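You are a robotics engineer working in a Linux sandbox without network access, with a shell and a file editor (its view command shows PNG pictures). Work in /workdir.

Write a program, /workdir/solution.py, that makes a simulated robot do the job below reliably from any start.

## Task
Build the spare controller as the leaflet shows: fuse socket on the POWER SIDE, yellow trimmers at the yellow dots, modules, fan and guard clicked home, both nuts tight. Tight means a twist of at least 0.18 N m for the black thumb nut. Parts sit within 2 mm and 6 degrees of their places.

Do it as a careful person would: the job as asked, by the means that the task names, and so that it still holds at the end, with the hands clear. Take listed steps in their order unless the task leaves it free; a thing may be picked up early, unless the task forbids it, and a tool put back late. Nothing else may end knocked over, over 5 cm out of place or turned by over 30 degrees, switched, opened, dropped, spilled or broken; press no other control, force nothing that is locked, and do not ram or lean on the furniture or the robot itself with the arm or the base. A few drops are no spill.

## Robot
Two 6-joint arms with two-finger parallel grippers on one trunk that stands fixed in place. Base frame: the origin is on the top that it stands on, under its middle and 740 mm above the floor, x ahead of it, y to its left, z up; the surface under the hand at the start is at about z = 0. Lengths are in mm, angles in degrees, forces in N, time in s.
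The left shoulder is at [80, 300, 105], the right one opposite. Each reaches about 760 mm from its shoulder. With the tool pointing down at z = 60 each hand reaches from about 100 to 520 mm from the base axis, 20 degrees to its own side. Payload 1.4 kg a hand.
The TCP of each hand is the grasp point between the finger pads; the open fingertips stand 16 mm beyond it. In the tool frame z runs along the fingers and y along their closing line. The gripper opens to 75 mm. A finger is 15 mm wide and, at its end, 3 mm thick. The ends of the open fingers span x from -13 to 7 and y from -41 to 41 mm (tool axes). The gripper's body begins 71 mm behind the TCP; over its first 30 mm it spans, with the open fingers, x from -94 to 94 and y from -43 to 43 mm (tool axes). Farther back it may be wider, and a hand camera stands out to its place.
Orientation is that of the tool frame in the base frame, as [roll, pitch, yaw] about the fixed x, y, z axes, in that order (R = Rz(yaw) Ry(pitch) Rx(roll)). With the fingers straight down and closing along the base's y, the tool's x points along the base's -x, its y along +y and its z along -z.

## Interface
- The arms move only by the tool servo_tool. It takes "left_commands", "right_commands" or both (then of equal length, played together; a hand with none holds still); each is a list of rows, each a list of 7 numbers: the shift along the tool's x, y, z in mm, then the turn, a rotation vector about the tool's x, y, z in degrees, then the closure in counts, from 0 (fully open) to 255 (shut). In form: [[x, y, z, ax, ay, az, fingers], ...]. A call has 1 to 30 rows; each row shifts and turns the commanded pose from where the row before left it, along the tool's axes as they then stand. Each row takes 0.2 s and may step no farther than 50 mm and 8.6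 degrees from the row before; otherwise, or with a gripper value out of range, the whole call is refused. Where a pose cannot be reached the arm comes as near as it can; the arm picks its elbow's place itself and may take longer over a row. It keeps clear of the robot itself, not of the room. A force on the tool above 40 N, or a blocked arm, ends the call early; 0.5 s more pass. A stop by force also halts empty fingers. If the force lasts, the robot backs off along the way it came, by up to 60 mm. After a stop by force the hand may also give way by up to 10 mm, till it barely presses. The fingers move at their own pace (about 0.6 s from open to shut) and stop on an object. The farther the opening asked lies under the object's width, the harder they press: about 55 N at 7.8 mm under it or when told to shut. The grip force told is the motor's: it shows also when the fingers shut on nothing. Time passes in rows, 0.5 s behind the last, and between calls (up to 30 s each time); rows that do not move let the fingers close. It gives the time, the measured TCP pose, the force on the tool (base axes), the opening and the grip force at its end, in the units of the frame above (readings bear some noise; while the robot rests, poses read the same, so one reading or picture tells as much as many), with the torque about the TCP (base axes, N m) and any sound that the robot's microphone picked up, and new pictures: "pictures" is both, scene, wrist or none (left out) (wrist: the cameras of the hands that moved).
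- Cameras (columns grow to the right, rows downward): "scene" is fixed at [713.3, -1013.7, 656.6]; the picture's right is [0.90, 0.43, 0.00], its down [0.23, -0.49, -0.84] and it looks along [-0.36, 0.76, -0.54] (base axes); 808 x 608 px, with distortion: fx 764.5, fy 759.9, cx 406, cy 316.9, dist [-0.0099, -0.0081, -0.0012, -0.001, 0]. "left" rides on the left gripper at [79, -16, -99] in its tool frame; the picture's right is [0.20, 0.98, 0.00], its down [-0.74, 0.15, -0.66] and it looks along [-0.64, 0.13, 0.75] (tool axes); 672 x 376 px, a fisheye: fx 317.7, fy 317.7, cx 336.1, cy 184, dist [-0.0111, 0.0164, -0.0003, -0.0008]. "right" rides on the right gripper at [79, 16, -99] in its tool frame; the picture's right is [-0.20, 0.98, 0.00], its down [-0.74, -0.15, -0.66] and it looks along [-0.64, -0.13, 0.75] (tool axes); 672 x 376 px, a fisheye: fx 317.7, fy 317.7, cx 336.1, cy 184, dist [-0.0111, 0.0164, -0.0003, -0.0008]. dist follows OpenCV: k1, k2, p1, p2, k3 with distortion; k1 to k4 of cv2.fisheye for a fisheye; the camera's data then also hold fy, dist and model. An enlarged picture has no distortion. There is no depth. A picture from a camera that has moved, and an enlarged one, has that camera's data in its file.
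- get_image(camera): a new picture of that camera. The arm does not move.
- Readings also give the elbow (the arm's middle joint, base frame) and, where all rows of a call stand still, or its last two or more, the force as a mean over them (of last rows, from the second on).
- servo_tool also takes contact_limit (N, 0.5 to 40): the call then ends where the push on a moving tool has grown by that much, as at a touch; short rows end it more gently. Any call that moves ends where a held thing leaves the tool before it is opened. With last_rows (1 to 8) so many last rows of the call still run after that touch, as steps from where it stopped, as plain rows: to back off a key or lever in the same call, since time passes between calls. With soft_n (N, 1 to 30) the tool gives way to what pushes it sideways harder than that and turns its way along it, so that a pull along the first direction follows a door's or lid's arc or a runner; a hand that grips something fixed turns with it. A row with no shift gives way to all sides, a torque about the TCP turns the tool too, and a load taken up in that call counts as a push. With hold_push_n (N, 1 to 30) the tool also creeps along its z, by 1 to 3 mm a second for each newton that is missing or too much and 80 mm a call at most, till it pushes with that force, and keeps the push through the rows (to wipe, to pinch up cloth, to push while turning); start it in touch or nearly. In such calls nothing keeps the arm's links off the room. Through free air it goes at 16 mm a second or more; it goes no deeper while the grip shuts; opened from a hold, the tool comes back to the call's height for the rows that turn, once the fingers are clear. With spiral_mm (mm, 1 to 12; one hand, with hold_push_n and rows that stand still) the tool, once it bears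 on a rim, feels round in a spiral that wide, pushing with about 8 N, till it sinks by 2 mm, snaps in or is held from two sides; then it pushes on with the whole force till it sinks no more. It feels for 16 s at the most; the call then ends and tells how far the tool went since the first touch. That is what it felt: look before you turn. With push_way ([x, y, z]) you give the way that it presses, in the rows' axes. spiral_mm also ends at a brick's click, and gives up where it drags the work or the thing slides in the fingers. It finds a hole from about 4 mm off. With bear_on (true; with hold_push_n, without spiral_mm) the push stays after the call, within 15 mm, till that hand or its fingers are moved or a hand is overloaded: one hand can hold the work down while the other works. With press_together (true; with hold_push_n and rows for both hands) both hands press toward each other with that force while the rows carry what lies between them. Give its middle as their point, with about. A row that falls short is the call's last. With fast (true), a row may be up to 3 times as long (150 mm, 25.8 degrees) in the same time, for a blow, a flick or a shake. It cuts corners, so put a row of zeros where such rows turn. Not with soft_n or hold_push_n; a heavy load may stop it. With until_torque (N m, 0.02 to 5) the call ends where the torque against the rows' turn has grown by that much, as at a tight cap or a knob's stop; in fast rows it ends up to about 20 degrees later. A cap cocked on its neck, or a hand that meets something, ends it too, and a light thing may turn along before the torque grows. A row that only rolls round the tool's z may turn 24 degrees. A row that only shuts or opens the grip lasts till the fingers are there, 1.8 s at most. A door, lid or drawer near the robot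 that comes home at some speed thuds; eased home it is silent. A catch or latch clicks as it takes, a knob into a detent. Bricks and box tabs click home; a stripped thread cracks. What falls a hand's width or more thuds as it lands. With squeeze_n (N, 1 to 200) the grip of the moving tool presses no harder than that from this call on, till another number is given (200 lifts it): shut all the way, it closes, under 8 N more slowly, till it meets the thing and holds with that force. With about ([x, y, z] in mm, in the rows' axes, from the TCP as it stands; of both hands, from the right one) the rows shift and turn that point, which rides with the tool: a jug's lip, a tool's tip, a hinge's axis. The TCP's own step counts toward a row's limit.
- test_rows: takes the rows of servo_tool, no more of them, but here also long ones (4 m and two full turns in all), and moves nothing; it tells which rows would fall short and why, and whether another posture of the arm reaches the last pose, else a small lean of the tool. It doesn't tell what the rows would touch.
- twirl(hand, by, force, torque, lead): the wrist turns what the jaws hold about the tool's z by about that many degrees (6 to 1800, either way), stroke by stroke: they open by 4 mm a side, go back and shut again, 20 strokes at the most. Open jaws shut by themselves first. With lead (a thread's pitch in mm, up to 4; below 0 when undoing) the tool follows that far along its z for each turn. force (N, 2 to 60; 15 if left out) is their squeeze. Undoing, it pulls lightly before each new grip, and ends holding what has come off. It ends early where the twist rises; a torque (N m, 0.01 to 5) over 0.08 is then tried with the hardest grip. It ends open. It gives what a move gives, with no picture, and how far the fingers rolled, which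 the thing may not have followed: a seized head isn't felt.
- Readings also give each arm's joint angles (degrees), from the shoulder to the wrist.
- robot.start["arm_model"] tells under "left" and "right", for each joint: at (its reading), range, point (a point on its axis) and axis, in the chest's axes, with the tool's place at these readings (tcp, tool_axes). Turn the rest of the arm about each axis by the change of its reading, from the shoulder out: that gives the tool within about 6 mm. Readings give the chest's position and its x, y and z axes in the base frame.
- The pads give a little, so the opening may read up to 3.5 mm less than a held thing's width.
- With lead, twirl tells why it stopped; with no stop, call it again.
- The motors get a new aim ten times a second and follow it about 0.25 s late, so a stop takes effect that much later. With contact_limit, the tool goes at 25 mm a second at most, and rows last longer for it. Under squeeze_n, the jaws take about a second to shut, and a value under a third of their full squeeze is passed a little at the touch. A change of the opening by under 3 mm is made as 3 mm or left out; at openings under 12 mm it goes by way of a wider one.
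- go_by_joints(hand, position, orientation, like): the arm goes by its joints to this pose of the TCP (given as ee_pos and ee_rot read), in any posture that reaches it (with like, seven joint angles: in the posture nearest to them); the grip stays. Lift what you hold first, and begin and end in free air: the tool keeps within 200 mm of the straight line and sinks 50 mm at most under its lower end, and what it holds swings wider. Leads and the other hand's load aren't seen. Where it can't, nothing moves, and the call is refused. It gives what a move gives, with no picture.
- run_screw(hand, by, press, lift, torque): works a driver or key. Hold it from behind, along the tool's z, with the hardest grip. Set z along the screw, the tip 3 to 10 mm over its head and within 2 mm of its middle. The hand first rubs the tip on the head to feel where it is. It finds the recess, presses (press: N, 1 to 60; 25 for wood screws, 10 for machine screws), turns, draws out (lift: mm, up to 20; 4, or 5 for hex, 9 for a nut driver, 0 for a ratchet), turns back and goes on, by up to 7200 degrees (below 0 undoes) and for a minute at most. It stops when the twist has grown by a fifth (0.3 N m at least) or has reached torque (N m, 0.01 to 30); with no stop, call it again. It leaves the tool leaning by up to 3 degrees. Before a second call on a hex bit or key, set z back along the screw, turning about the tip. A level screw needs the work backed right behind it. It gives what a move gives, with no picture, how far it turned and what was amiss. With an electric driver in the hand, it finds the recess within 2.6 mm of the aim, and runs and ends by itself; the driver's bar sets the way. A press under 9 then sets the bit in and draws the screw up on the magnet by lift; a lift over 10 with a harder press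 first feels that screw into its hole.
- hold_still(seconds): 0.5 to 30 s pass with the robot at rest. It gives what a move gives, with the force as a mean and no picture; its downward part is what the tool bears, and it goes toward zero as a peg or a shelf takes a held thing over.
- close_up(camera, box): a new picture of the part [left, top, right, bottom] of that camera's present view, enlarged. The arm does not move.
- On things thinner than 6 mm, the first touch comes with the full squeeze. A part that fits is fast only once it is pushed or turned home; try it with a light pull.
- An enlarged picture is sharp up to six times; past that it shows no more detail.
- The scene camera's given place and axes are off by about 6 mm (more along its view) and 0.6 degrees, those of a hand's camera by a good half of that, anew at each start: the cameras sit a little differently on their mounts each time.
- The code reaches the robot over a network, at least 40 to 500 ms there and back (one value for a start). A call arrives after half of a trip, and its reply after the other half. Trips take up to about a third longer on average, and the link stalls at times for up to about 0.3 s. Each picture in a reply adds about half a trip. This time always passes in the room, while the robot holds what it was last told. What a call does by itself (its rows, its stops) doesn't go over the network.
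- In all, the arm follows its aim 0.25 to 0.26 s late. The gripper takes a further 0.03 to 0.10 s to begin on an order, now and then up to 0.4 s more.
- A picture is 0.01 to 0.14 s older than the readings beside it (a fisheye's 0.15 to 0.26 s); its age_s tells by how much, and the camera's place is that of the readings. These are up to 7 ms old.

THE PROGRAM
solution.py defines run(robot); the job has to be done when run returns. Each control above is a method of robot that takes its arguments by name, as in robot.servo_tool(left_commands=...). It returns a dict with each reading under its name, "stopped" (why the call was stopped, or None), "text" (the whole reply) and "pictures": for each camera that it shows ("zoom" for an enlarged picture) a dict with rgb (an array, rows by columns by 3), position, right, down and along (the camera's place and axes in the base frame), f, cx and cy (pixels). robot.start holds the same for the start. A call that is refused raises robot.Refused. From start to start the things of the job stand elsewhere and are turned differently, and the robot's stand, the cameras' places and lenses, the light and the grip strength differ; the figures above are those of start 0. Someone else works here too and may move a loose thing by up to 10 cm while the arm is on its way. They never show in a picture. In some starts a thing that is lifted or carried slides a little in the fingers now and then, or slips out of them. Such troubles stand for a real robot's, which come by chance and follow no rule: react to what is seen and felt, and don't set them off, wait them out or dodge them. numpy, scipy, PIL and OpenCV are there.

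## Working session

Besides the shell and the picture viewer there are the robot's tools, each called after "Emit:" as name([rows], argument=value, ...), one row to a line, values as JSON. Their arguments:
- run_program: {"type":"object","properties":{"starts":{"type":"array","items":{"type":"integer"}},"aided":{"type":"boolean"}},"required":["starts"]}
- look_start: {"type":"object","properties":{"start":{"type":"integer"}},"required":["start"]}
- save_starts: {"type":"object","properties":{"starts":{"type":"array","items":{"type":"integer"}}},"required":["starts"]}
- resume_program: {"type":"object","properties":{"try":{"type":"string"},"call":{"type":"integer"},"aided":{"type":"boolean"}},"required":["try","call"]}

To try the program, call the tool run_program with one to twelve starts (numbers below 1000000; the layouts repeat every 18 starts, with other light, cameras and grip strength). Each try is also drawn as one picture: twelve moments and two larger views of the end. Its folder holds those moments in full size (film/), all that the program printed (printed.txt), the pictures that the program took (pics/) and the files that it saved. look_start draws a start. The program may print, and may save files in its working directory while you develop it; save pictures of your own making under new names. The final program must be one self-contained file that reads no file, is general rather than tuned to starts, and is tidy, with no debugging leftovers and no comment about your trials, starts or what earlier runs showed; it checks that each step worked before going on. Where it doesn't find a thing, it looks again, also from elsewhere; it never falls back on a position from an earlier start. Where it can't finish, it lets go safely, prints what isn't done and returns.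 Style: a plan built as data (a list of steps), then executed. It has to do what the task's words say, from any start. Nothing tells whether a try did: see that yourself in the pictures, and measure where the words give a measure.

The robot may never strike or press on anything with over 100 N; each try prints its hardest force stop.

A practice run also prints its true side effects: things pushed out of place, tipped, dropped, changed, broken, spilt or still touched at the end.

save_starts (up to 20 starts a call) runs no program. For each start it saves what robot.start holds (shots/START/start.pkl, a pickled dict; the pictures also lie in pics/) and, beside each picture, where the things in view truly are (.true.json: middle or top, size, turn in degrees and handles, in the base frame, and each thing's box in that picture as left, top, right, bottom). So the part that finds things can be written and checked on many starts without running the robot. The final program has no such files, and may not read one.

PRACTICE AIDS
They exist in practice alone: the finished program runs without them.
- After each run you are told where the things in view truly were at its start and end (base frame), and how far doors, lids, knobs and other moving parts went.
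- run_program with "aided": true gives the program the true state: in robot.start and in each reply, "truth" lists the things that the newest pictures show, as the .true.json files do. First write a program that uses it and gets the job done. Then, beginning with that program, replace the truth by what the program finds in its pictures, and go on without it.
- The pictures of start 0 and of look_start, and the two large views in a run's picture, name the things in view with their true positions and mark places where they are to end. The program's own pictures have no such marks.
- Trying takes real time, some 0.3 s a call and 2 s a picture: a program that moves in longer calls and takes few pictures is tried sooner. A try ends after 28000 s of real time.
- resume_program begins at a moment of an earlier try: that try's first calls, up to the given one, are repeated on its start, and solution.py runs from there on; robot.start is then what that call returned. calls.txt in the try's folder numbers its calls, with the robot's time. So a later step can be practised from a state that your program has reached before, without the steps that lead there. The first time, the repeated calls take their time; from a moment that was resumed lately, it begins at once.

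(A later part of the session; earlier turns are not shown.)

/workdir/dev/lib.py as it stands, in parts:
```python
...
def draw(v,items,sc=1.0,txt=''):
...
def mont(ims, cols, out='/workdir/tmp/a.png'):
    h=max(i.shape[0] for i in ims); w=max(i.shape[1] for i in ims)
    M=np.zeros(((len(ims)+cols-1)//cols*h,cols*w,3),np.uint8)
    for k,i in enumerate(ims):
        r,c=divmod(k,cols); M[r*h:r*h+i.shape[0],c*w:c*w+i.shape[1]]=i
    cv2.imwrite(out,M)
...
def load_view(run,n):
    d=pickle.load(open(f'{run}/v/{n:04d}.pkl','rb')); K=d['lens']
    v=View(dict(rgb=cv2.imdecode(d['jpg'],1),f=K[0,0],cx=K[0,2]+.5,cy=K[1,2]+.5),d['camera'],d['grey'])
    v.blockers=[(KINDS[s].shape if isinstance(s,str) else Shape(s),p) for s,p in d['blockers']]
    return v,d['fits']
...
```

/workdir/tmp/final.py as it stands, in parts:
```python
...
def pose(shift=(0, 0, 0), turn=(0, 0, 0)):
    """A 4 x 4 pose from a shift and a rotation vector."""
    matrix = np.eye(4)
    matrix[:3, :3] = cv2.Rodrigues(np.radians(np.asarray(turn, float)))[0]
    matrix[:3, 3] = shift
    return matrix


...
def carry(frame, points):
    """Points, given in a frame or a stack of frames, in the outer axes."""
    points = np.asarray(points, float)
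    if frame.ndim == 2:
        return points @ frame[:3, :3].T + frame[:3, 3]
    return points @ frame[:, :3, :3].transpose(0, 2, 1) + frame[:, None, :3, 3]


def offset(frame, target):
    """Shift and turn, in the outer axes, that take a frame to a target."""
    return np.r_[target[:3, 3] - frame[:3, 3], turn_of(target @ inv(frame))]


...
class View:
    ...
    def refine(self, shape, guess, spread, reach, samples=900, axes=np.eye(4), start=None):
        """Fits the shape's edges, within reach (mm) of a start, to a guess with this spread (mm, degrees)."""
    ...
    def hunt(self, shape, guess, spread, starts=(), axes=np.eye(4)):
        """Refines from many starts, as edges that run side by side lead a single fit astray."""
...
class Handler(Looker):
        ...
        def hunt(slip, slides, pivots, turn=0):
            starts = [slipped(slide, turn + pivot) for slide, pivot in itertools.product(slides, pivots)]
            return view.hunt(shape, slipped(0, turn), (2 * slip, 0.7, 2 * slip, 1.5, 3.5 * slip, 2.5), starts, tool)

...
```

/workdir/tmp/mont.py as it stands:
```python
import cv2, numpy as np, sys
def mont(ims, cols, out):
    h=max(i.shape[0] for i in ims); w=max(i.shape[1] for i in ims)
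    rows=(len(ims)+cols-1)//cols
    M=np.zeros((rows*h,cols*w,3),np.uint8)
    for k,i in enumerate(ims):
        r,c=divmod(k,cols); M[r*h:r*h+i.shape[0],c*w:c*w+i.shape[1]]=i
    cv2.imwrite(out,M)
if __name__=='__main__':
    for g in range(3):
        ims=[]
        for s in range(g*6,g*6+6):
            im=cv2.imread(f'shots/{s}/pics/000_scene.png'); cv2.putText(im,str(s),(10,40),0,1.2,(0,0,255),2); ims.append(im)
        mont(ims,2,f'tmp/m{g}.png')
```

```bash
cd /workdir; cat src/d_view.py
```

```text
# ---------------------------------------------------------------- pictures

SHADES = np.float32(64)     # to each of a camera's levels, in the pictures that views keep


def tones(rgb):
    """Log brightness, redness and blueness."""
    logs = np.log(np.asarray(rgb, np.float32) + 10)
    return np.stack([logs.mean(-1), logs[..., 0] - logs[..., 1], logs[..., 2] - logs[..., 1]], -1)


def grey_tone(rgb):
    """The tone of a grey as bright as the bench, which is the one large brown thing in view."""
    tone = tones(rgb[::4, ::4]).reshape(-1, 3)
    brown = (abs(tone[:, 1] - 0.23) < 0.13) & (abs(tone[:, 2] + 0.3) < 0.15)
    return np.median(tone[brown], 0) + (0, -0.21, 0.25) if brown.mean() > 0.05 else None


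def likeness(tone, paint):
    """From 0 to 1, how well tones go with a paint, or each with its own paint."""
    hue, spread, pale, deep, dark, bright = np.moveaxis(np.float32(list(PAINTS.values()))[paint], -1, 0)
    light, red, blue = np.moveaxis(tone, -1, 0)
    cosine, sine = np.cos(np.radians(hue)), np.sin(np.radians(hue))
    along, across = red * cosine + blue * sine, blue * cosine - red * sine
    glare = np.clip(1.6 * light - 0.15, 0, 0.55) * (pale > 0.24)       # which pales the vivid paints
    nearest = np.clip(along, pale * (1 - glare), deep)
    miss = (across / (0.035 + np.radians(spread) * abs(nearest))) ** 2 + ((along - nearest) / 0.05) ** 2
    return (1 + (miss + ((light - np.clip(light, dark, bright)) / 0.15) ** 2) / 6) ** -2


def bench_light(rgb, grey):
    """For every eighth pixel: its brightness over the grey's, and whether it has the bench's hue."""
    tone = tones(rgb[::8, ::8]) - grey
    return tone[..., 0], likeness(tone * (0.2, 1, 1), PAINT["bench"]) > 0.8


def exposed(rgb, grey):
    """A camera's grey at the exposure of this picture, as far as the bench in it tells."""
    light, bench = bench_light(rgb, grey)
    return grey + (np.median(light[bench]) if bench.mean() > 0.1 else 0, 0, 0)


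def evenly_lit(rgb, grey):
    """A wide picture without the slow changes of the light on the bench."""
    light, bench = np.float32(bench_light(rgb, grey))
    light = cv2.GaussianBlur(bench * light, (0, 0), 9) / (cv2.GaussianBlur(bench, (0, 0), 9) + 0.02)
    return rgb * cv2.resize(np.exp(-light).clip(0, 4), rgb.shape[1::-1])[..., None]


def camera_pose(picture):
    frame = pose(picture["position"])
    frame[:3, :3] = Rotation.from_matrix(
        np.c_[picture["right"], picture["down"], picture["along"]]).as_matrix()
    return frame


def lens_matrix(picture, zoom=1.0):
    focal, cx, cy = (picture[name] * zoom for name in ("f", "cx", "cy"))
    return np.array([[focal, 0, cx - 0.5], [0, focal, cy - 0.5], [0, 0, 1]])


def scene_view(robot, zoom=2.5):
    """The scene camera's whole view, pieced together from enlarged tiles."""
    scene = robot.get_image(camera="scene")["pictures"]["scene"]
    size = np.array(scene["rgb"].shape[1::-1])
    tile, whole = (size * 0.36).astype(int), np.zeros((*(size[::-1] * zoom).astype(int), 3), np.uint8)
    for corner in itertools.product(*np.linspace(0, size - tile, 3).astype(int).T):
        part = robot.close_up(camera="scene", box=np.r_[corner, corner + tile].tolist())["pictures"]["zoom"]
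        gain = np.median(scene["rgb"][corner[1]:, corner[0]:][:tile[1], :tile[0]]) / np.median(part["rgb"])
        turn = (inv(camera_pose(scene)) @ camera_pose(part))[:3, :3]
        cv2.warpPerspective(cv2.convertScaleAbs(part["rgb"], alpha=gain),
                            lens_matrix(scene, zoom) @ turn @ inv(lens_matrix(part)), whole.shape[1::-1],
                            whole, cv2.INTER_LINEAR, cv2.BORDER_TRANSPARENT)
    grey = grey_tone(scene["rgb"])
    picture = {name: scene[name] * zoom for name in ("f", "cx", "cy")}
    return View(dict(picture, rgb=evenly_lit(whole, grey)), camera_pose(scene), grey)


def scene_detail(robot, scene, point, radius):
    """An enlarged picture from the scene camera of what lies within a radius of a point."""
    seen, size = carry(inv(camera_pose(scene)), point), np.array(scene["rgb"].shape[1::-1])
    half = int(scene["f"] * radius / seen[2])
    middle = np.clip((scene["cx"], scene["cy"]) + scene["f"] * seen[:2] / seen[2], half, size - half).astype(int)
    part = robot.close_up(camera="scene", box=np.r_[middle - half, middle + half].tolist())["pictures"]["zoom"]
    return View(part, camera_pose(part), exposed(part["rgb"], grey_tone(scene["rgb"])))


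def lookup(image, pixels):
    """Interpolated colours of a view's picture at an array of pixel places."""
    flat = np.float32(pixels).reshape(len(pixels), -1, 2)
    values = cv2.remap(image, flat, None, cv2.INTER_LINEAR, borderMode=cv2.BORDER_REPLICATE)
    return values.reshape(*pixels.shape[:-1], 3) / SHADES


def paint_over(image, points, value, margin):
    """Fills the hull of these points, and a margin round it."""
    hull = np.int32(np.round(cv2.convexHull(np.float32(points)) * 16))
    cv2.fillConvexPoly(image, hull, float(value), shift=4)
    if margin >= 0.5:
        cv2.polylines(image, [hull], True, float(value), int(round(2 * margin)), shift=4)


def scatter_of(spread, axes):
    """The matrix that turns unit errors into shifts and turns with this spread along these axes."""
    return np.kron(np.eye(2), axes[:3, :3]) * np.repeat(spread, 6 // len(spread))


def best_step(rates, worth, gaps, merits, strengths, reach, prior, expected):
    """Slides a model's edges onto those found near them, from many starts at once, and keeps the best."""
    worth = worth * 60 / len(worth)
    scatter = np.linalg.cholesky(inv(rates.T @ rates / len(rates) * 30 / reach ** 2 + prior))
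    products = (rates[:, :, None] * rates[:, None]).reshape(-1, 36)
    random, step = np.random.default_rng(0), np.zeros(6)
    for starts, width in ((80, 1.0), (40, 0.6)) if reach > 4 else ((1, 0.0),):
        steps = step + width * (random.normal(size=(starts, 6)) @ scatter.T) * np.linspace(0, 1.5, starts)[:, None]
        for tolerance in np.maximum(np.array([0.4, 0.25, 0.16, 0.12, 0.1, 0.1]) * reach * (0.4 + 0.6 * width), 0.75):
            misses = gaps - (steps @ rates.T)[..., None]
            nearness = 1 / (1 + (misses / tolerance) ** 2)
            choice = (merits * nearness).argmax(2)[..., None]
            gap, miss, near, merit, strength = (
                np.take_along_axis(np.broadcast_to(table, misses.shape), choice, 2)[..., 0]
                for table in (gaps, misses, nearness, merits, strengths))
            trust = worth * strength * near ** 2 / tolerance ** 2
            hessians = (trust @ products).reshape(-1, 6, 6) + prior
            steps = np.linalg.solve(hessians, (trust * gap @ rates + prior @ expected)[..., None])[..., 0]
        strain = ((steps - expected) @ prior * (steps - expected)).sum(1) / 2
        best = ((merit * strength) ** 0.5 * near @ worth - strain).argmax()
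        step = steps[best]
    return step, hessians[best], miss[best], strength[best]


@dataclass
class Fit:
    """A shape's pose in a view, with the shares of its edges and paints that bear it out."""
    pose: np.ndarray
    edges: float = 0.0
    paints: float = 0.0
    shown: float = 0.0
    spread: np.ndarray = None

    @property
    def score(self):
        return self.edges * self.paints

    @property
    def evidence(self):
        """Its score, less for what is hidden of it."""
        return self.score * self.shown ** 0.5

    @property
    def merit(self):
        """Its score for a thing that was expected there, whose paints count for less."""
        return self.edges * self.paints ** 0.5

    @property
    def likely(self):
        return self.merit > 0.45 or self.score > 0.38 or self.edges > 0.74


class View:
    """An enlarged picture, free of distortion, and the pose of its camera."""

    def __init__(self, picture, camera, grey):
        self.rgb = np.uint16(picture["rgb"] * SHADES)
        self.lens = lens_matrix(picture)
        self.focal, self.centre = self.lens[0, 0], self.lens[:2, 2]
        self.size = np.array(self.rgb.shape[1::-1])
        self.camera, self.grey, self.blurs = camera, np.float32(grey), {}
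        self.arms, self.blockers = [], []       # the shapes and poses of the arms, and of all that hides things

    @property
    def eye(self):
        return self.camera[:3, 3]

    def blurred(self, width):
        width = 2 ** (round(2 * np.log2(width)) / 2)
        if width not in self.blurs:
            self.blurs[width] = cv2.GaussianBlur(self.rgb, (0, 0), width)
        return self.blurs[width]

    def tones_at(self, pixels, blur=0.8):
        return tones(lookup(self.blurred(blur), pixels)) - self.grey

    def project(self, points):
        seen = carry(inv(self.camera), points)
        return self.centre + self.focal * seen[..., :2] / np.maximum(seen[..., 2:], 1)

    def rays(self, pixels):
        rays = np.c_[(pixels - self.centre) / self.focal, np.ones(len(pixels))]
        return rays / norm(rays, axis=1)[:, None] @ self.camera[:3, :3].T

    def on_level(self, pixels, height):
        rays = self.rays(np.atleast_2d(pixels))
        return self.eye + rays * ((height - self.eye[2]) / np.minimum(rays[:, 2:], -1e-3))

    def scale(self, point):
        """Pixels to a millimetre at a point."""
        return self.focal / max(carry(inv(self.camera), point)[2], 1)

    def inside(self, pixels, margin=0):
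        return ((pixels >= margin) & (pixels <= self.size - 1 - margin)).all(-1)

    def cast(self, shape, frame, pixels):
        return shape.cast(carry(inv(frame), self.eye), self.rays(pixels) @ frame[:3, :3])

    def hidden(self, pixels, depth):
        """Where a known thing stands nearer than these depths."""
        covered = np.zeros(len(pixels), bool)
        for shape, frame in self.blockers:
            covered |= self.cast(shape, frame, pixels)[0] < depth
        return covered

    def outline(self, shape, frame, samples):
        """Samples of the edges that show: edge, share along it, normal, and the paint each side."""
        eye = carry(inv(frame), self.eye)
        normals = shape.normals[shape.sides]
        facing = (normals * (eye - shape.edges[:, :1])).sum(2) > 0
        sharp = (normals[:, 0] * normals[:, 1]).sum(1) < 0.6
        ends = self.project(carry(frame, shape.edges.reshape(-1, 3))).reshape(-1, 2, 2)
        lengths = norm(ends[:, 1] - ends[:, 0], axis=1)
        lengths *= (facing[:, 0] != facing[:, 1]) | (facing.all(1) & sharp)
        lengths = np.where(lengths > 1.5, np.minimum(lengths, self.size.max()), 0)
        marks = np.arange(0.5, samples) * lengths.sum() / samples
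        edge = np.minimum(np.searchsorted(lengths.cumsum(), marks), len(lengths) - 1)
        share = 1 - (lengths.cumsum()[edge] - marks) / (lengths[edge] + 1e-9)
        share = np.clip(share, 0.06, 0.94)
        points = shape.edges[edge, 0] + share[:, None] * np.diff(shape.edges[edge], axis=1)[:, 0]
        pixels, depth = self.project(carry(frame, points)), norm(points - eye, axis=1)
        along = (ends[edge, 1] - ends[edge, 0]) / (lengths[edge, None] + 1e-9)
        across = along[:, ::-1] * (1, -1)
        depths, faces = zip(*(self.cast(shape, frame, pixels + side * across) for side in (-0.3, 0.3)))
        slack = 0.25 + 2.5 / self.scale(carry(frame, shape.middle))
        shows = abs(np.minimum(*depths) - depth) < slack
        beside = [self.cast(shape, frame, pixels + side * across) for side in (-2.0, 2.0)]
        paints = np.array([np.where(face < 0, ANY, shape.paints[face]) for _, face in beside]).T
        bend = (shape.normals[faces[0]] * shape.normals[faces[1]]).sum(1)
        step = abs(np.minimum(depths[0], 1e5) - np.minimum(depths[1], 1e5))
        shows &= (paints[:, 0] != paints[:, 1]) | (bend < 0.6) | (step > 2 * slack)
        clear = shows & self.inside(pixels, 3)
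        for side in (-3.0, 3.0):
            clear[clear] = ~self.hidden((pixels + side * across)[clear], depth[clear])
        return edge[clear], share[clear], across[clear], paints[clear], clear.sum() / max(shows.sum(), 1)

    def find_edges(self, pixels, across, paints, reach):
        """Along each normal: how far off the likeliest edges lie, their merits and their strengths."""
        stride = max(1.0, round(reach / 14))
        steps = np.arange(-np.ceil(reach / stride) - 3, np.ceil(reach / stride) + 4) * stride
        lines = pixels[:, None] + steps[:, None] * across[:, None]
        along = 1.5 * stride * across[:, None, ::-1] * (1, -1)
        image = self.blurred(0.7 * stride)
        colours = sum(lookup(image, lines + side * along) for side in (-1, 0, 1)) / 3
        slope = norm(colours[:, 2:] - colours[:, :-2], axis=2) / (colours[:, 1:-1].mean(2) + 40)
        strength = slope[:, 2:-2]
        peak = (strength >= slope[:, 1:-3]) & (strength > slope[:, 3:-1]) & (strength > 0.03)
        tone = tones(colours) - self.grey
        merit = peak * strength / (strength + 0.12)
        differ = paints[:, :1] != paints[:, 1:]
        for side, (own, far) in enumerate(((tone[:, 1:-5], tone[:, 5:-1]), (tone[:, 5:-1], tone[:, 1:-5]))):
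            paint = paints[:, side, None]
            good, other = likeness(own, paint), likeness(far, paint)
            merit *= np.where(differ & (paint != ANY), (0.2 + 0.8 * good) * (1 - 0.7 * other), 1)
        rows = np.arange(len(pixels))[:, None]
        best = np.argsort(-merit * np.exp(-0.5 * (steps[3:-3] / reach) ** 2), 1)[:, :4]
        before, at, after = (slope[rows, best + k] for k in (1, 2, 3))
        fine = np.clip(0.5 * (before - after) / np.minimum(before - 2 * at + after, -1e-6), -0.5, 0.5)
        return steps[3 + best] + fine * stride, merit[rows, best], (merit[rows, best] > 0) * at / (at + 0.12)

    def refine(self, shape, guess, spread, reach, samples=900, axes=np.eye(4), start=None):
        """Fits the shape's edges, within reach (mm) of a start, to a guess with this spread (mm, degrees)."""
        pivot, prior = pose(shape.middle), inv(scatter_of(spread, axes) @ scatter_of(spread, axes).T)
        frame, scale = guess if start is None else start, self.scale(carry(guess, shape.middle))
        reach = float(np.clip(reach * scale, 3, 48))
        for reach in [reach] + [r for r in (28, 14, 7) if r < reach] + [3]:
            edge, share, across, paints, shown = self.outline(shape, frame, samples if reach < 4 else min(samples, 350))
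            if len(edge) < 15:
                return Fit(guess)
            points = carry(frame, shape.edge_points(edge, share, carry(inv(frame), self.eye)))
            pixels = self.project(points)
            levers = np.c_[across * self.focal, ((self.centre - pixels) * across).sum(1)] @ self.camera[:3, :3].T
            levers /= carry(inv(self.camera), points)[:, 2:]
            rates = np.c_[levers, np.radians(np.cross(points - carry(frame, shape.middle), levers))]
            worth = np.where(paints[:, 0] != paints[:, 1], 1.0, 0.3)
            step, hessian, miss, strength = best_step(
                rates, worth, *self.find_edges(pixels, across, paints, reach), reach,
                prior, offset(frame @ pivot, guess @ pivot))
            frame = nudged(frame @ pivot, step) @ inv(pivot)
        beyond = pixels + max(3, 1.2 * scale) * across * np.where(paints[:, :1] == ANY, -1, 1)
        spill = likeness(self.tones_at(beyond), paints.min(1)) * ((paints == ANY).sum(1) == 1)
        edges = (abs(miss) < max(1.2, 0.25 * scale)) * np.minimum(strength / 0.45, 1) * (1 - 0.8 * spill)
        return Fit(frame, np.average(edges, weights=worth), self.agreement(shape, frame), shown, inv(hessian))

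    def hunt(self, shape, guess, spread, starts=(), axes=np.eye(4)):
        """Refines from many starts, as edges that run side by side lead a single fit astray."""
        pivot, scatter, random = pose(shape.middle), scatter_of(spread, axes), np.random.default_rng(0)

        def attempt(start):
            fit = self.refine(shape, guess, spread, 1.6, 300, axes, start)
            stray = np.linalg.solve(scatter, offset(guess @ pivot, fit.pose @ pivot))
            return fit.merit - 0.004 * stray @ stray, fit

        best = max(map(attempt, [guess, *starts]), key=lambda each: each[0])
        for width in np.linspace(1.2, 0.4, 36):
            if best[1].edges < (0.92 if width > 0.9 else 0.85):
                start = nudged(best[1].pose @ pivot, scatter @ random.normal(size=6) * width) @ inv(pivot)
                best = max(best, attempt(start), key=lambda each: each[0])
        return self.refine(shape, guess, spread, 0.5, axes=axes, start=best[1].pose)

    def agreement(self, shape, frame):
        """How well the shape's paints show where this pose puts them."""
        corners = self.project(carry(frame, shape.corners))
        low, high = np.clip([corners.min(0), corners.max(0)], 0, self.size - 1)
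        pixels = np.stack(np.meshgrid(*np.linspace(low, high, 44).T), -1).reshape(-1, 2)
        depth, face = self.cast(shape, frame, pixels)
        shows = (face >= 0) & (shape.paints[face] != ANY)
        shows[shows] = ~self.hidden(pixels[shows], depth[shows])
        if shows.sum() < 10:
            return 0.0
        paints = shape.paints[face[shows]]
        good = np.minimum(1.5 * likeness(self.tones_at(pixels[shows]), paints), 1)
        return np.average(good, weights=np.bincount(paints)[paints] ** -0.5)

    def search(self, shape, guesses, reach, cells=26):
        """Slides the shape's painted image over the picture; gives the shifted guesses, best first."""
        middle = carry(guesses[0], shape.middle)
        cell = 2 * shape.radius * self.scale(middle) / cells
        half, slide = cells // 2 + 3, int(np.ceil(reach * self.scale(middle) / cell))
        steps = np.arange(-half - slide, half + slide + 1) * cell
        field_ = self.project(middle) + np.stack(np.meshgrid(steps, steps), -1)
        tone = self.tones_at(field_, max(0.5, 0.25 * cell))
        flat = field_.reshape(-1, 2)
        known = self.inside(flat) & ~self.hidden(flat, norm(middle - self.eye) - shape.radius / 3)
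        known = known.reshape(tone.shape[:2])
        paints = np.setdiff1d(shape.paints, ANY)
        maps = {paint: np.float32(known * (np.minimum(1.5 * likeness(tone, paint), 1) - 0.4))
                for paint in paints}
        own = np.max([maps[paint] for paint in paints], 0)
        window = field_[slide:len(steps) - slide, slide:len(steps) - slide] - self.project(middle)
        results = []
        for guess in guesses:
            anchor = carry(guess, shape.middle)
            face = self.cast(shape, guess, window.reshape(-1, 2) + self.project(anchor))[1]
            drawn = np.where(face < 0, -1, shape.paints[face]).reshape(window.shape[:2])
            halo = np.float32(cv2.dilate(np.uint8(drawn >= 0), np.ones((5, 5))) & (drawn < 0))
            score = -0.4 * cv2.matchTemplate(own, halo / max(halo.sum(), 1), cv2.TM_CCORR)
            areas = {paint: (drawn == paint).sum() for paint in paints}
            total = sum(area ** 0.5 for area in areas.values())
            for paint, area in areas.items():
                if area:
                    mask = np.float32((drawn == paint) / area ** 0.5 / total)
                    score += cv2.matchTemplate(maps[paint], mask, cv2.TM_CCORR)
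            row, column = np.unravel_index(score.argmax(), score.shape)
            spot = self.on_level(field_[row + half, column + half], anchor[2])[0]
            results.append((score[row, column], moved(guess, spot - anchor)))
        return sorted(results, key=lambda result: -result[0])

    def locate(self, kind, guesses, reach, spread, keep=8, apart=20):
        """The best fit of a part that lies within reach of one of these guesses."""
        starts, best, most = [], None, 0.0
        for score, start in self.search(kind.shape, guesses, reach):
            if score > 0.1 and len(starts) < keep and all(kind.apart(start, other) > apart for other in starts):
                starts.append(start)
                fit = self.refine(kind.shape, start, spread, 1.5 + kind.shape.radius / 10, 300)
                if fit.score + score > most:
                    best, most = fit.pose, fit.score + score
        return self.refine(kind.shape, best, spread, 1 + kind.shape.radius / 30) if starts else Fit(guesses[0])

    def covered(self, paints=None, margin=3.0):
        """The pixels that known things take up, or those of their solids that have these paints."""
        mask = np.zeros(self.rgb.shape[:2], np.uint8)
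        for shape, frame in self.blockers:
            for solid in shape.solids:
                corners = carry(frame, np.r_[solid.foot, solid.top])
                depth = carry(inv(self.camera), corners)[:, 2] - 40
                if (paints is None or solid.paint in paints) and depth.max() > 0:
                    cuts = [a + (b - a) * s / (s - t) for a, s in zip(corners[depth > 0], depth[depth > 0])
                            for b, t in zip(corners[depth < 0], depth[depth < 0])]
                    pixels = self.project(np.array([*corners[depth > 0], *cuts]))
                    paint_over(mask, pixels, 1, min(margin * self.focal / (depth.max() + 40), 40))
        return mask > 0

    def painted(self, paint):
        """How well each pixel goes with a paint."""
        return np.concatenate([likeness(tones(band / SHADES) - self.grey, PAINT[paint])
                               for band in np.array_split(self.blurred(0.8), 20)])

    @cached_property
    def bench(self):
        return self.painted("bench")

    def seeds(self, kind):
        """The pixels at the middle of such patches of the kind's paint as no known thing explains."""
        alike = "other", kind.key, {"green": "board", "white": "metal"}.get(kind.key)
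        mask = self.painted(kind.key) > np.maximum(self.bench, 0.5)
        mask = np.uint8(mask & ~self.covered(alike))
        mask = cv2.morphologyEx(mask, cv2.MORPH_CLOSE, np.ones((7, 7)))
        _, _, boxes, middles = cv2.connectedComponentsWithStats(mask)
        sizes = [area / (self.scale(point) * kind.shape.radius) ** 2
                 for area, point in zip(boxes[:, 4], self.on_level(middles, 0))]
        return [middles[i] for i in np.argsort(sizes)[::-1] if i and 0.025 < sizes[i] < 6]
```

```bash
cd /workdir; ls runs/046_start92/v | head -80; cat tmp/mm.py; cat dev/lib.py
```

```text
0018.pkl
0018_mount.jpg
0019.pkl
0019_calibrate.jpg
0022.pkl
0022_calibrate.jpg
0025.pkl
0025_calibrate.jpg
0028.pkl
0028_calibrate.jpg
0031.pkl
0031_survey.jpg
0034.pkl
0034_survey.jpg
0037.pkl
0037_sight_board.jpg
0051.pkl
0051_survey.jpg
0054.pkl
0054_sight_board.jpg
0061.pkl
0061_hold_board.jpg
0064.pkl
0064_hold_board.jpg
0071.pkl
0071_survey.jpg
0074.pkl
0074_sight_board.jpg
0083.pkl
0083_hold_board.jpg
0086.pkl
0086_hold_board.jpg
0087.pkl
0087_sight_base.jpg
0089.pkl
0089_hold_board.jpg
0090.pkl
0090_sight_base.jpg
0099.pkl
0099_hold_board.jpg
0100.pkl
0100_sight_base.jpg
0108.pkl
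0108_hold_board.jpg
0109.pkl
0109_sight_base.jpg
0117.pkl
0117_hold_board.jpg
0118.pkl
0118_sight_base.jpg
0130.pkl
0130_hold_board.jpg
0137.pkl
0137_survey.jpg
0140.pkl
0140_sight_board.jpg
0146.pkl
0146_hold_board.jpg
0149.pkl
0149_hold_board.jpg
0150.pkl
0150_sight_base.jpg
0152.pkl
0152_hold_board.jpg
0153.pkl
0153_sight_base.jpg
0166.pkl
0166_sight_board.jpg
0167.pkl
0167_sight_base.jpg
0170.pkl
0170_sight_board.jpg
0171.pkl
0171_sight_base.jpg
0174.pkl
0174_sight_board.jpg
0175.pkl
0175_sight_base.jpg
0182.pkl
0182_survey.jpg
import sys,cv2
sys.path.insert(0,'/workdir/tmp')
from mont import mont
out=sys.argv[1]; cols=int(sys.argv[2]); 
sc=1.0; fs=sys.argv[3:]
if fs[0].startswith('x'): sc=float(fs[0][1:]); fs=fs[1:]
ims=[]
for f in fs:
    im=cv2.imread(f)
    if sc!=1: im=cv2.resize(im,None,fx=sc,fy=sc,interpolation=cv2.INTER_AREA if sc<1 else cv2.INTER_CUBIC)
    cv2.putText(im,f.split('/')[-1][:-4],(4,16),0,0.55,(0,0,255),1); ims.append(im)
mont(ims,cols,out)
"""loads the source pieces into one namespace"""
import glob,os,re,time
T0=time.time()
def source(upto='z'):
    return ''.join(open(f).read() for f in sorted(glob.glob('/workdir/src/*.py')) if os.path.basename(f)[0]<=upto)
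COUNT=[0]; LAST=[0]; LOG=[]
def DEV(tag,view=None,fits=(),data=None,quiet=False):
    if quiet is None: LAST[0]=data; return
    if tag=='set down': data=np.r_[data,LAST[0]]
    txt=tag+' '+' '.join(f'{f.edges:.2f}x{f.paints:.2f}/{f.shown:.2f}' for s,f in fits if f.spread is not None or len(fits)==1)
    n=COUNT[0]
    if view is not None and not quiet and os.path.basename(os.getcwd())!='workdir':
        os.makedirs('v',exist_ok=True)
        cv2.imwrite(f'v/{n:04d}_{tag.replace(" ","_")}.jpg',draw(view,[(s,f.pose,c) for (s,f),c in zip(fits,[(0,255,255),(0,0,255)]+[(0,255,255)]*20)],1,f'{n} '+txt),[1,88])
        pickle.dump(dict(n=n,tag=tag,lens=view.lens,camera=view.camera,grey=view.grey,fits=[(NAMEOF.get(id(s)),f.pose) for s,f in fits],blockers=[(NAMEOF.get(id(s),s.solids),p) for s,p in view.blockers if s is not BACKDROP and s is not STAND and s not in ARM_LINKS],jpg=cv2.imencode('.jpg',np.uint8((view.rgb>>6).clip(0,255)),[1,96])[1]),open(f'v/{n:04d}.pkl','wb'))
    line=f'{n} {txt} '+(f'[wall {time.time()-T0:.0f} cpu {time.process_time():.0f} mem {__import__("resource").getrusage(0).ru_maxrss>>10}] ' if tag.startswith('CHECKP') else '')+('' if data is None else data if isinstance(data,str) else np.array2string(np.asarray(data,float),precision=1 if np.abs(data).max()>20 else 2,separator=' '))
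    if os.path.basename(os.getcwd())!='workdir': open('log.txt','a').write(line+'\n')
    elif not quiet: print(line)
exec(compile(source(os.environ.get('UPTO','z')),'solution_src','exec'))
import pickle,sys,time,json
np.set_printoptions(precision=2,suppress=True,linewidth=200)
def draw(v,items,sc=1.0,txt=''):
    im=cv2.resize(np.uint8((v.rgb[...,::-1]>>6).clip(0,255)),None,fx=sc,fy=sc,interpolation=cv2.INTER_AREA if sc<1 else cv2.INTER_CUBIC)
    for shape,T,col in items:
        e,s,a,p,_=v.outline(shape,T,2500)
        if len(e)==0: continue
        px=(v.project(carry(T,shape.edge_points(e,s,carry(inv(T),v.eye))))+.5)*sc-.5
        for u,w in np.round(px).astype(int):
            if 0<=w<im.shape[0] and 0<=u<im.shape[1]: im[w,u]=col
    for k,t in enumerate(txt.split('\n')): cv2.putText(im,t,(3,13+14*k),0,.45,(255,255,255),1)
    return im
def mont(ims, cols, out='/workdir/tmp/a.png'):
    h=max(i.shape[0] for i in ims); w=max(i.shape[1] for i in ims)
    M=np.zeros(((len(ims)+cols-1)//cols*h,cols*w,3),np.uint8)
    for k,i in enumerate(ims):
        r,c=divmod(k,cols); M[r*h:r*h+i.shape[0],c*w:c*w+i.shape[1]]=i
    cv2.imwrite(out,M)
def readT(r,h):
    T=pose(r[h+'_ee_pos']); T[:3,:3]=Rotation.from_euler('xyz',r[h+'_ee_rot'],degrees=True).as_matrix(); return T
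def whites(start):
    d=pickle.load(open(f'/workdir/shots/{start}/start.pkl','rb'))
    return {c:grey_tone(p['rgb']) for c,p in d['pictures'].items()}
def truth(start):
    seen={}
    for c in ['scene','left','right']:
        for t in json.load(open(f'/workdir/shots/{start%18}/pics/000_{c}.true.json'))['things']: seen[(t['name'],tuple(t['centre']))]=t
    return list(seen.values())

NAMEOF={id(k.shape):n for n,k in KINDS.items()}
def load_view(run,n):
    d=pickle.load(open(f'{run}/v/{n:04d}.pkl','rb')); K=d['lens']
    v=View(dict(rgb=cv2.imdecode(d['jpg'],1),f=K[0,0],cx=K[0,2]+.5,cy=K[1,2]+.5),d['camera'],d['grey'])
    v.blockers=[(KINDS[s].shape if isinstance(s,str) else Shape(s),p) for s,p in d['blockers']]
    return v,d['fits']
class Counted:
    """counts the calls, and logs what was heard"""
    def __init__(s,robot): s.robot=robot; s.start=robot.start; s.Refused=robot.Refused
    def __getattr__(s,name):
        f=getattr(s.robot,name)
        def call(**k):
            r=f(**k); COUNT[0]+=1
            open('replies.txt','a').write(f'--- {COUNT[0]} {name} { {a:(b if not a.endswith("commands") else len(b)) for a,b in k.items()} }\n{r["text"]}\n')
            if name not in('close_up','get_image'):
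                x=[l for l in r['text'].split('\n') if not re.match(r'(time_s|(left|right)_[a-z_ ]+:|chest|(left|right) joints allow|stops so far)',l) and l.strip()]
                if x or r['stopped']: DEV('   >',data=name+' '+' | '.join(x)[:330]+(f" STOPPED {r['stopped']}"[:150] if r['stopped'] else ''))
            return r
        return call
def trouble_text(e):
    import traceback
    if isinstance(e,Trouble): return str(e)[:200]+' @ '+'>'.join(f.name for f in traceback.extract_tb(e.__traceback__))
    return 'EXC '+''.join(traceback.format_exception(e))[-1500:]
def checkpoint(job,tag):
    for a in job.arms: a.reply={k:v for k,v in a.reply.items() if k!='pictures'}
    b=job.bench; seen,bare=b.seen,b.bare; b.seen,b.bare=np.packbits(seen),np.packbits(bare)
    j=job.journey
    if not any(a.held for a in job.arms): job.journey=None
    job.was_clicked=job.robot.clicked
    class P(pickle.Pickler):
        def persistent_id(s,o): return o.name if isinstance(o,Kind) else 'LINK' if isinstance(o,Link) else None
    import gzip
    os.makedirs('c',exist_ok=True)
    with gzip.open(f'c/{COUNT[0]}.pkl','wb',1) as f: P(f).dump(job)
    b.seen,b.bare=seen,bare; job.journey=j
    DEV('CHECKPOINT '+tag,data=f"t={max(a.reply['time_s'] for a in job.arms):.0f}")
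def restore(run,n,robot=None):
    import gzip
    link=Link(Counted(robot)) if robot else None
    class U(pickle.Unpickler):
        def persistent_load(s,p): return link if p=='LINK' else KINDS[p]
    f=f'/workdir/runs/{run}/c/{n}.pkl'
    job=U(gzip.open(f,'rb') if open(f,'rb').read(2)==b'\x1f\x8b' else open(f,'rb')).load(); b=job.bench; COUNT[0]=n
    b.seen,b.bare=[np.unpackbits(x).reshape(MAP_SIZE[::-1])>0 for x in(b.seen,b.bare)]; job.robot=link
    for a in job.arms: a.robot=link
    if link: link.clicked=getattr(job,'was_clicked',False)
    for k,v in dict(troubles=0,journey=None,offered=None).items():
        if not hasattr(job,k): setattr(job,k,v)
    if not hasattr(job,'scene'): job.scene=pickle.load(open('/workdir/shots/11/start.pkl','rb'))['pictures']['scene']
    return job
def steps_left(job):
    done={n:sum(t.seated for t in job.bench.all(n)) for n in KINDS}; out=[]
    for st in PLAN:
        if done[st.part]: done[st.part]-=1
        else: out.append(st)
    return out
def go_on(job,upto=None):
    for st in steps_left(job)[:upto]:
        if not job.persist(st.title,job.fit,st): print('FAILED',st.title); return False
    return True
```

```bash
cd /workdir/runs/046_start92/v; python /workdir/tmp/mm.py /workdir/tmp/a.png 2 0087_sight_base.jpg 0090_sight_base.jpg 0171_sight_base.jpg 0175_sight_base.jpg; python -c "
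import cv2; print(cv2.imread('/workdir/tmp/a.png').shape)"
```

```text
(1344, 1344, 3)
```

View /workdir/tmp/a.png

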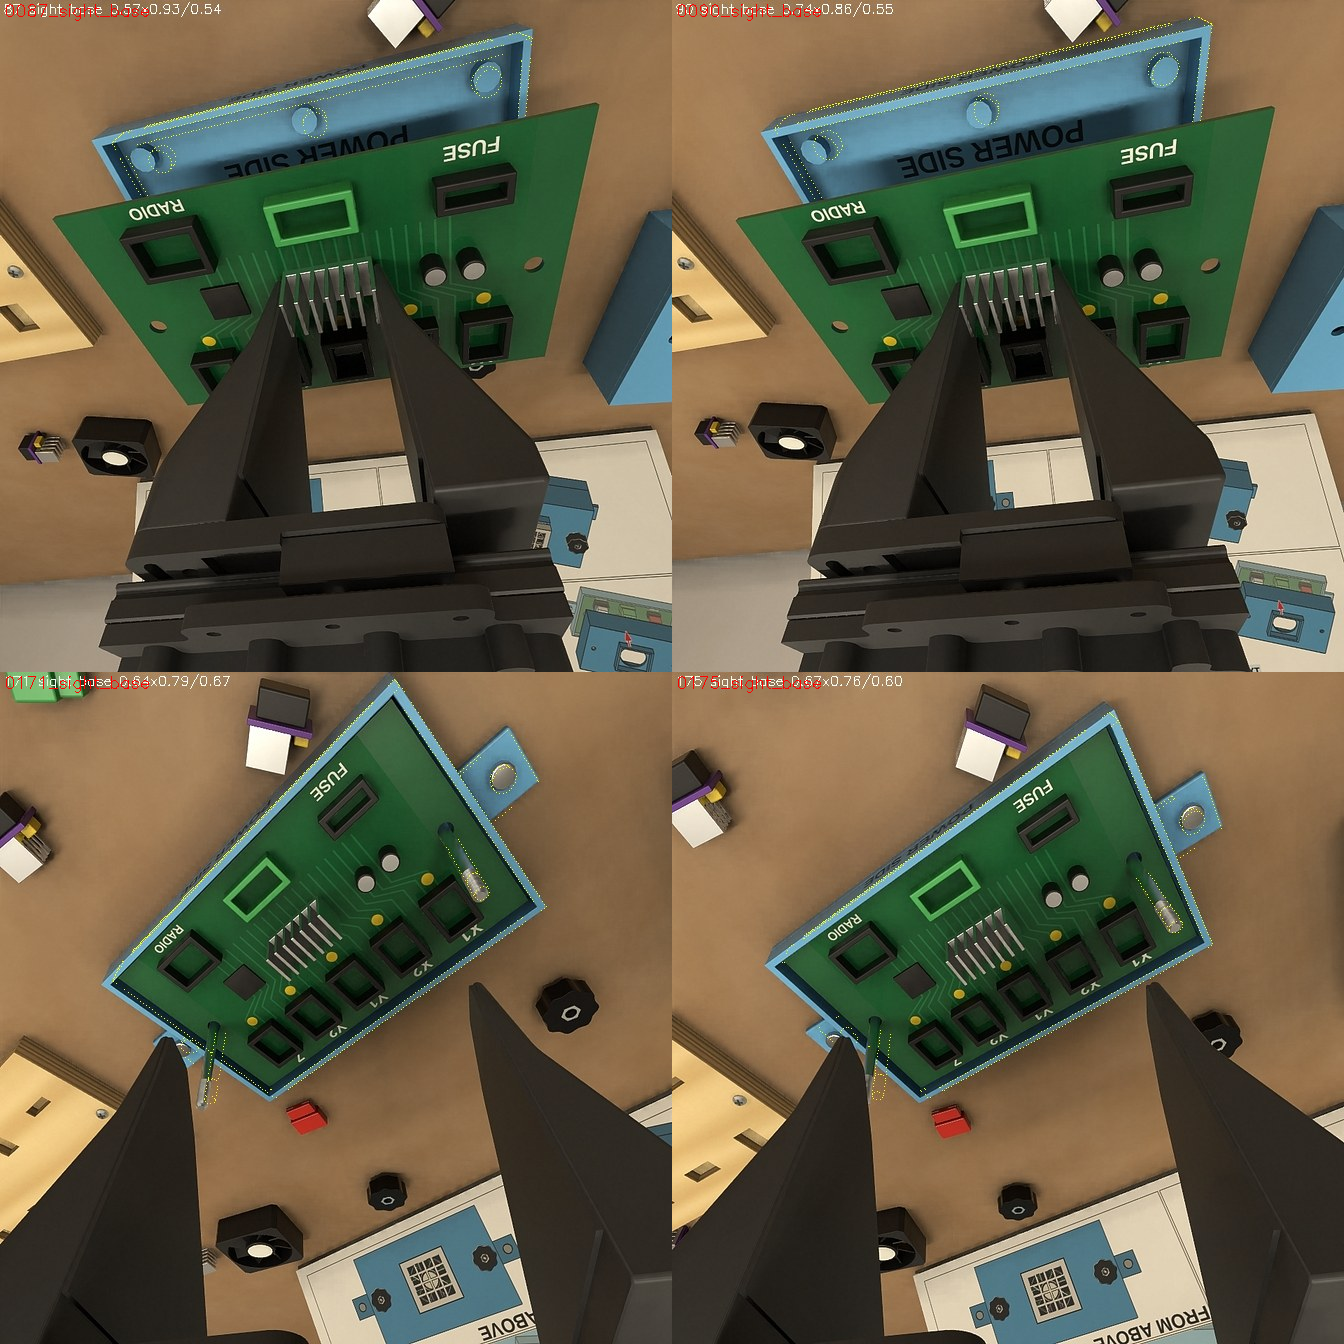

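```bash
cd /workdir; cat > tmp/d1.py <<'E'
import sys; sys.path.insert(0,'/workdir/dev')
from lib import *
run='/workdir/runs/046_start92'
ims=[]
for n in (19,28,87,90,171,175):
    v,fits=load_view(run,n)
    T=fits[0][1]
    t=time.process_time()
    f=v.hunt(BASE,T,(8,2.5))
    print(n,f'{f.edges:.2f}x{f.paints:.2f}',offset(T,f.pose),time.process_time()-t)
    if n<30: ims.append(draw(v,[(BASE,T,(0,255,255)),(BASE,f.pose,(0,0,255))],1,str(n)))
mont(ims,2)
E
python tmp/d1.py; grep -h calibrate runs/04[3-6]*/log.txt | awk '{print $3}' | cut -dx -f1 | sort | uniq -c
```

```text
19 0.63x0.96 [ 0.01 -0.03  0.04 -0.06 -0.05 -0.02] 0.623420139
28 0.54x0.93 [-0.03 -0.06  0.15 -0.11  0.03 -0.01] 0.6669266169999999
87 0.61x0.84 [-5.36  0.88  0.08 -0.3   0.64  0.05] 1.2744027999999998
90 0.74x0.86 [ 0.01 -0.16  0.03 -0.16  0.33  0.02] 1.2735779390000004
171 0.63x0.77 [-0.02 -0.02  0.08 -0.    0.1   0.01] 1.2699657530000001
175 0.63x0.75 [ 0.05  0.1  -0.29  0.07 -0.04  0.  ] 1.2604743489999999
     49 0.00
      2 0.43
      1 0.45
      1 0.46
      1 0.54
      1 0.56
      1 0.60
      1 0.63
      2 0.65
      2 0.67
      2 0.68
      2 0.69
      1 0.70
      2 0.72
      2 0.73
      3 0.74
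      1 0.75
      3 0.76
      5 0.77
      6 0.78
      7 0.79
     10 0.80
     19 0.81
     23 0.82
     12 0.83
      4 0.84
      9 0.85
      9 0.86
     19 0.87
     18 0.88
     13 0.89
     10 0.90
     16 0.91
      8 0.92
      3 0.93
      4 0.94
      7 board
```

View /workdir/tmp/a.png

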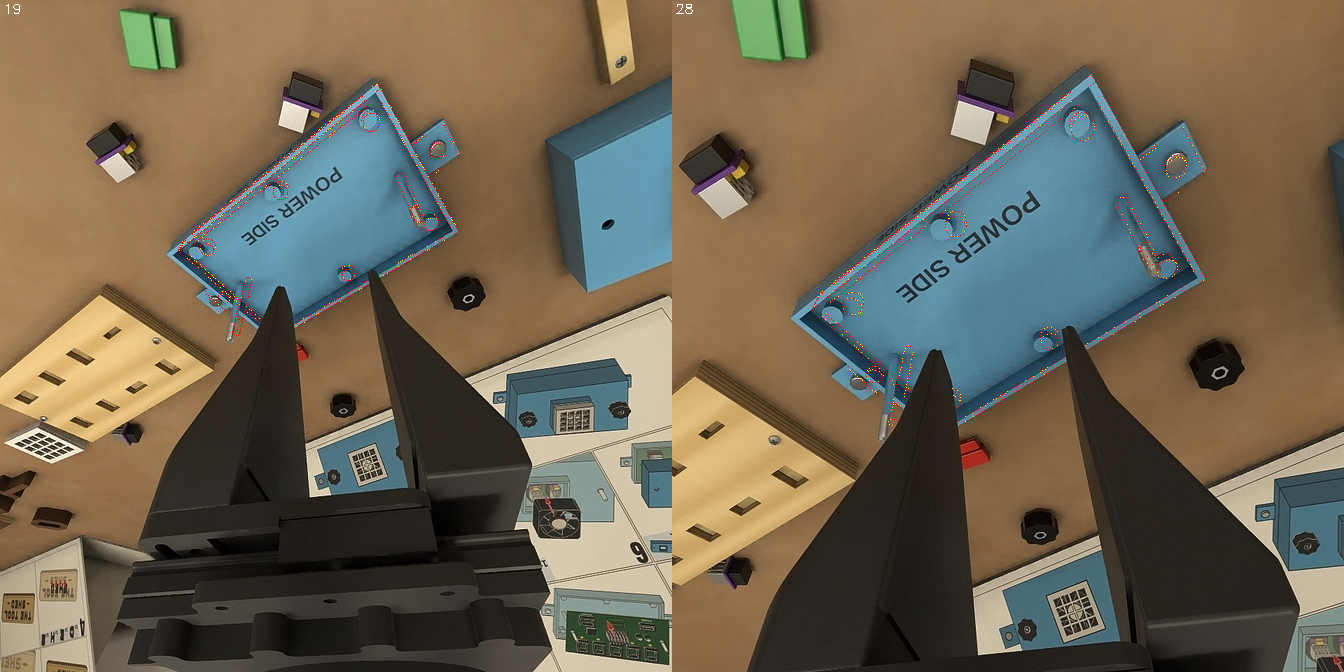

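```bash
cd /workdir; cat > tmp/d2.py <<'E'
import sys; sys.path.insert(0,'/workdir/dev')
from lib import *
run='/workdir/runs/046_start92'
for n in (19,28,87,90,171,175):
    v,fits=load_view(run,n)
    T=fits[0][1]
    out=[]
    for reach in (3,6,10,15):
        f=v.refine(BASE,T,(20,6),reach)
        out.append(f'{f.edges:.2f}')
    print(n,'refine',out)
    rnd=np.random.default_rng(0); res=[]
    t=time.process_time()
    for k in range(24):
        c=carry(T,BASE.corners[rnd.integers(len(BASE.corners))])
        ray=(c-v.eye)/norm(c-v.eye)
        S=pose(c+ray*rnd.normal()*12,rnd.normal(size=3)*2)@pose(-c)@T
        f=v.refine(BASE,T,(20,6),3,300,start=S)
        res.append((f.edges,f))
    res.sort(key=lambda r:-r[0])
    print('   ',[f'{e:.2f}' for e,_ in res[:8]],offset(T,res[0][1].pose),time.process_time()-t)
E
python tmp/d2.py
```

```text
19 refine ['0.64', '0.64', '0.55', '0.64']
    ['0.82', '0.67', '0.65', '0.63', '0.63', '0.62', '0.59', '0.58'] [-4.47 -5.21 10.6  -1.73  1.7   0.07] 0.5178447260000001
28 refine ['0.54', '0.55', '0.53', '0.54']
    ['0.84', '0.53', '0.52', '0.52', '0.51', '0.46', '0.46', '0.45'] [-6.28 -7.08 14.73 -2.87  2.98  0.08] 0.548368153
87 refine ['0.58', '0.27', '0.41', '0.47']
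    ['0.77', '0.74', '0.71', '0.60', '0.59', '0.54', '0.54', '0.54'] [-2.64 -1.1  -3.21 -1.68 -0.42 -0.26] 0.8295762359999999
90 refine ['0.74', '0.58', '0.54', '0.56']
    ['0.83', '0.78', '0.77', '0.76', '0.72', '0.68', '0.58', '0.55'] [ 0.8  -2.61  6.51 -0.05 -0.31 -0.09] 0.8395198519999996
171 refine ['0.67', '0.78', '0.61', '0.73']
    ['0.82', '0.82', '0.82', '0.80', '0.78', '0.74', '0.66', '0.65'] [-2.84 -3.17  6.6  -0.34  0.43  0.02] 1.262368672
175 refine ['0.62', '0.58', '0.63', '0.62']
    ['0.91', '0.67', '0.66', '0.62', '0.61', '0.61', '0.60', '0.54'] [-3.9  -5.49  8.85 -0.26  0.19 -0.01] 0.8634828279999995
```

```bash
cd /workdir; cat > tmp/d3.py <<'E'
import sys; sys.path.insert(0,'/workdir/dev')
from lib import *
def cases(pattern, tag, runs='04[3-6]*'):
    for run in sorted(glob.glob('/workdir/runs/'+runs)):
        if not os.path.exists(run+'/log.txt'): continue
        for l in open(run+'/log.txt'):
            m=re.match(r'(\d+) '+tag+r' ([\d.]+)x([\d.]+)/([\d.]+) \[(.*)\]',l)
            if m and os.path.exists(f'{run}/v/{int(m[1]):04d}.pkl'):
                yield run,int(m[1]),float(m[2]),float(m[3]),float(m[4]),np.array(m[5].split(),float)
if __name__=='__main__':
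    for tag in ('calibrate','sight base','sight board','sight hood','sight driver','sight nut','sight fan','sight guard','sight radio','sight fuse','sight terminal block'):
        e=np.array([c[2] for c in cases('',tag) if c[2]>0])
        print(tag,len(e),np.percentile(e,[1,5,10,25,50,75]))
    for c in cases('','sight base'):
        if c[2]<0.72: print(c[0][-12:],c[1:])
E
python tmp/d3.py
```

```text
calibrate 223 [0.45 0.67 0.74 0.81 0.84 0.88]
sight base 145 [0.56 0.74 0.78 0.8  0.82 0.88]
sight board 635 [0.77 0.83 0.84 0.87 0.89 0.91]
sight hood 504 [0.69 0.72 0.74 0.79 0.9  0.97]
sight driver 484 [0.18 0.77 0.83 0.87 0.92 0.95]
sight nut 844 [0.73 0.76 0.77 0.79 0.8  0.82]
sight fan 74 [0.84 0.86 0.86 0.87 0.9  0.92]
sight guard 108 [0.66 0.74 0.8  0.85 0.91 0.94]
sight radio 114 [0.69 0.71 0.72 0.75 0.85 0.92]
sight fuse 122 [0.78 0.8  0.82 0.86 0.89 0.91]
sight terminal block 103 [0.72 0.79 0.81 0.84 0.86 0.88]
/046_start92 (87, 0.57, 0.93, 0.54, array([-0.79,  0.7 ,  0.12, -0.13,  0.24,  0.12]))
/046_start92 (109, 0.55, 0.92, 0.54, array([-0.28,  1.98,  0.26,  0.35, -0.16,  0.11]))
/046_start92 (150, 0.67, 0.93, 0.55, array([-1.43,  0.54,  0.15,  0.08,  0.11, -0.03]))
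/046_start92 (167, 0.56, 0.74, 0.6, array([-0.11,  1.33,  2.26,  0.09,  0.04,  0.12]))
/046_start92 (171, 0.64, 0.79, 0.67, array([-0.15, -2.52,  0.03, -0.07,  0.07, -0.1 ]))
/046_start92 (175, 0.67, 0.76, 0.6, array([ 0.77,  0.7 , -2.44, -0.11,  0.35, -0.04]))
```

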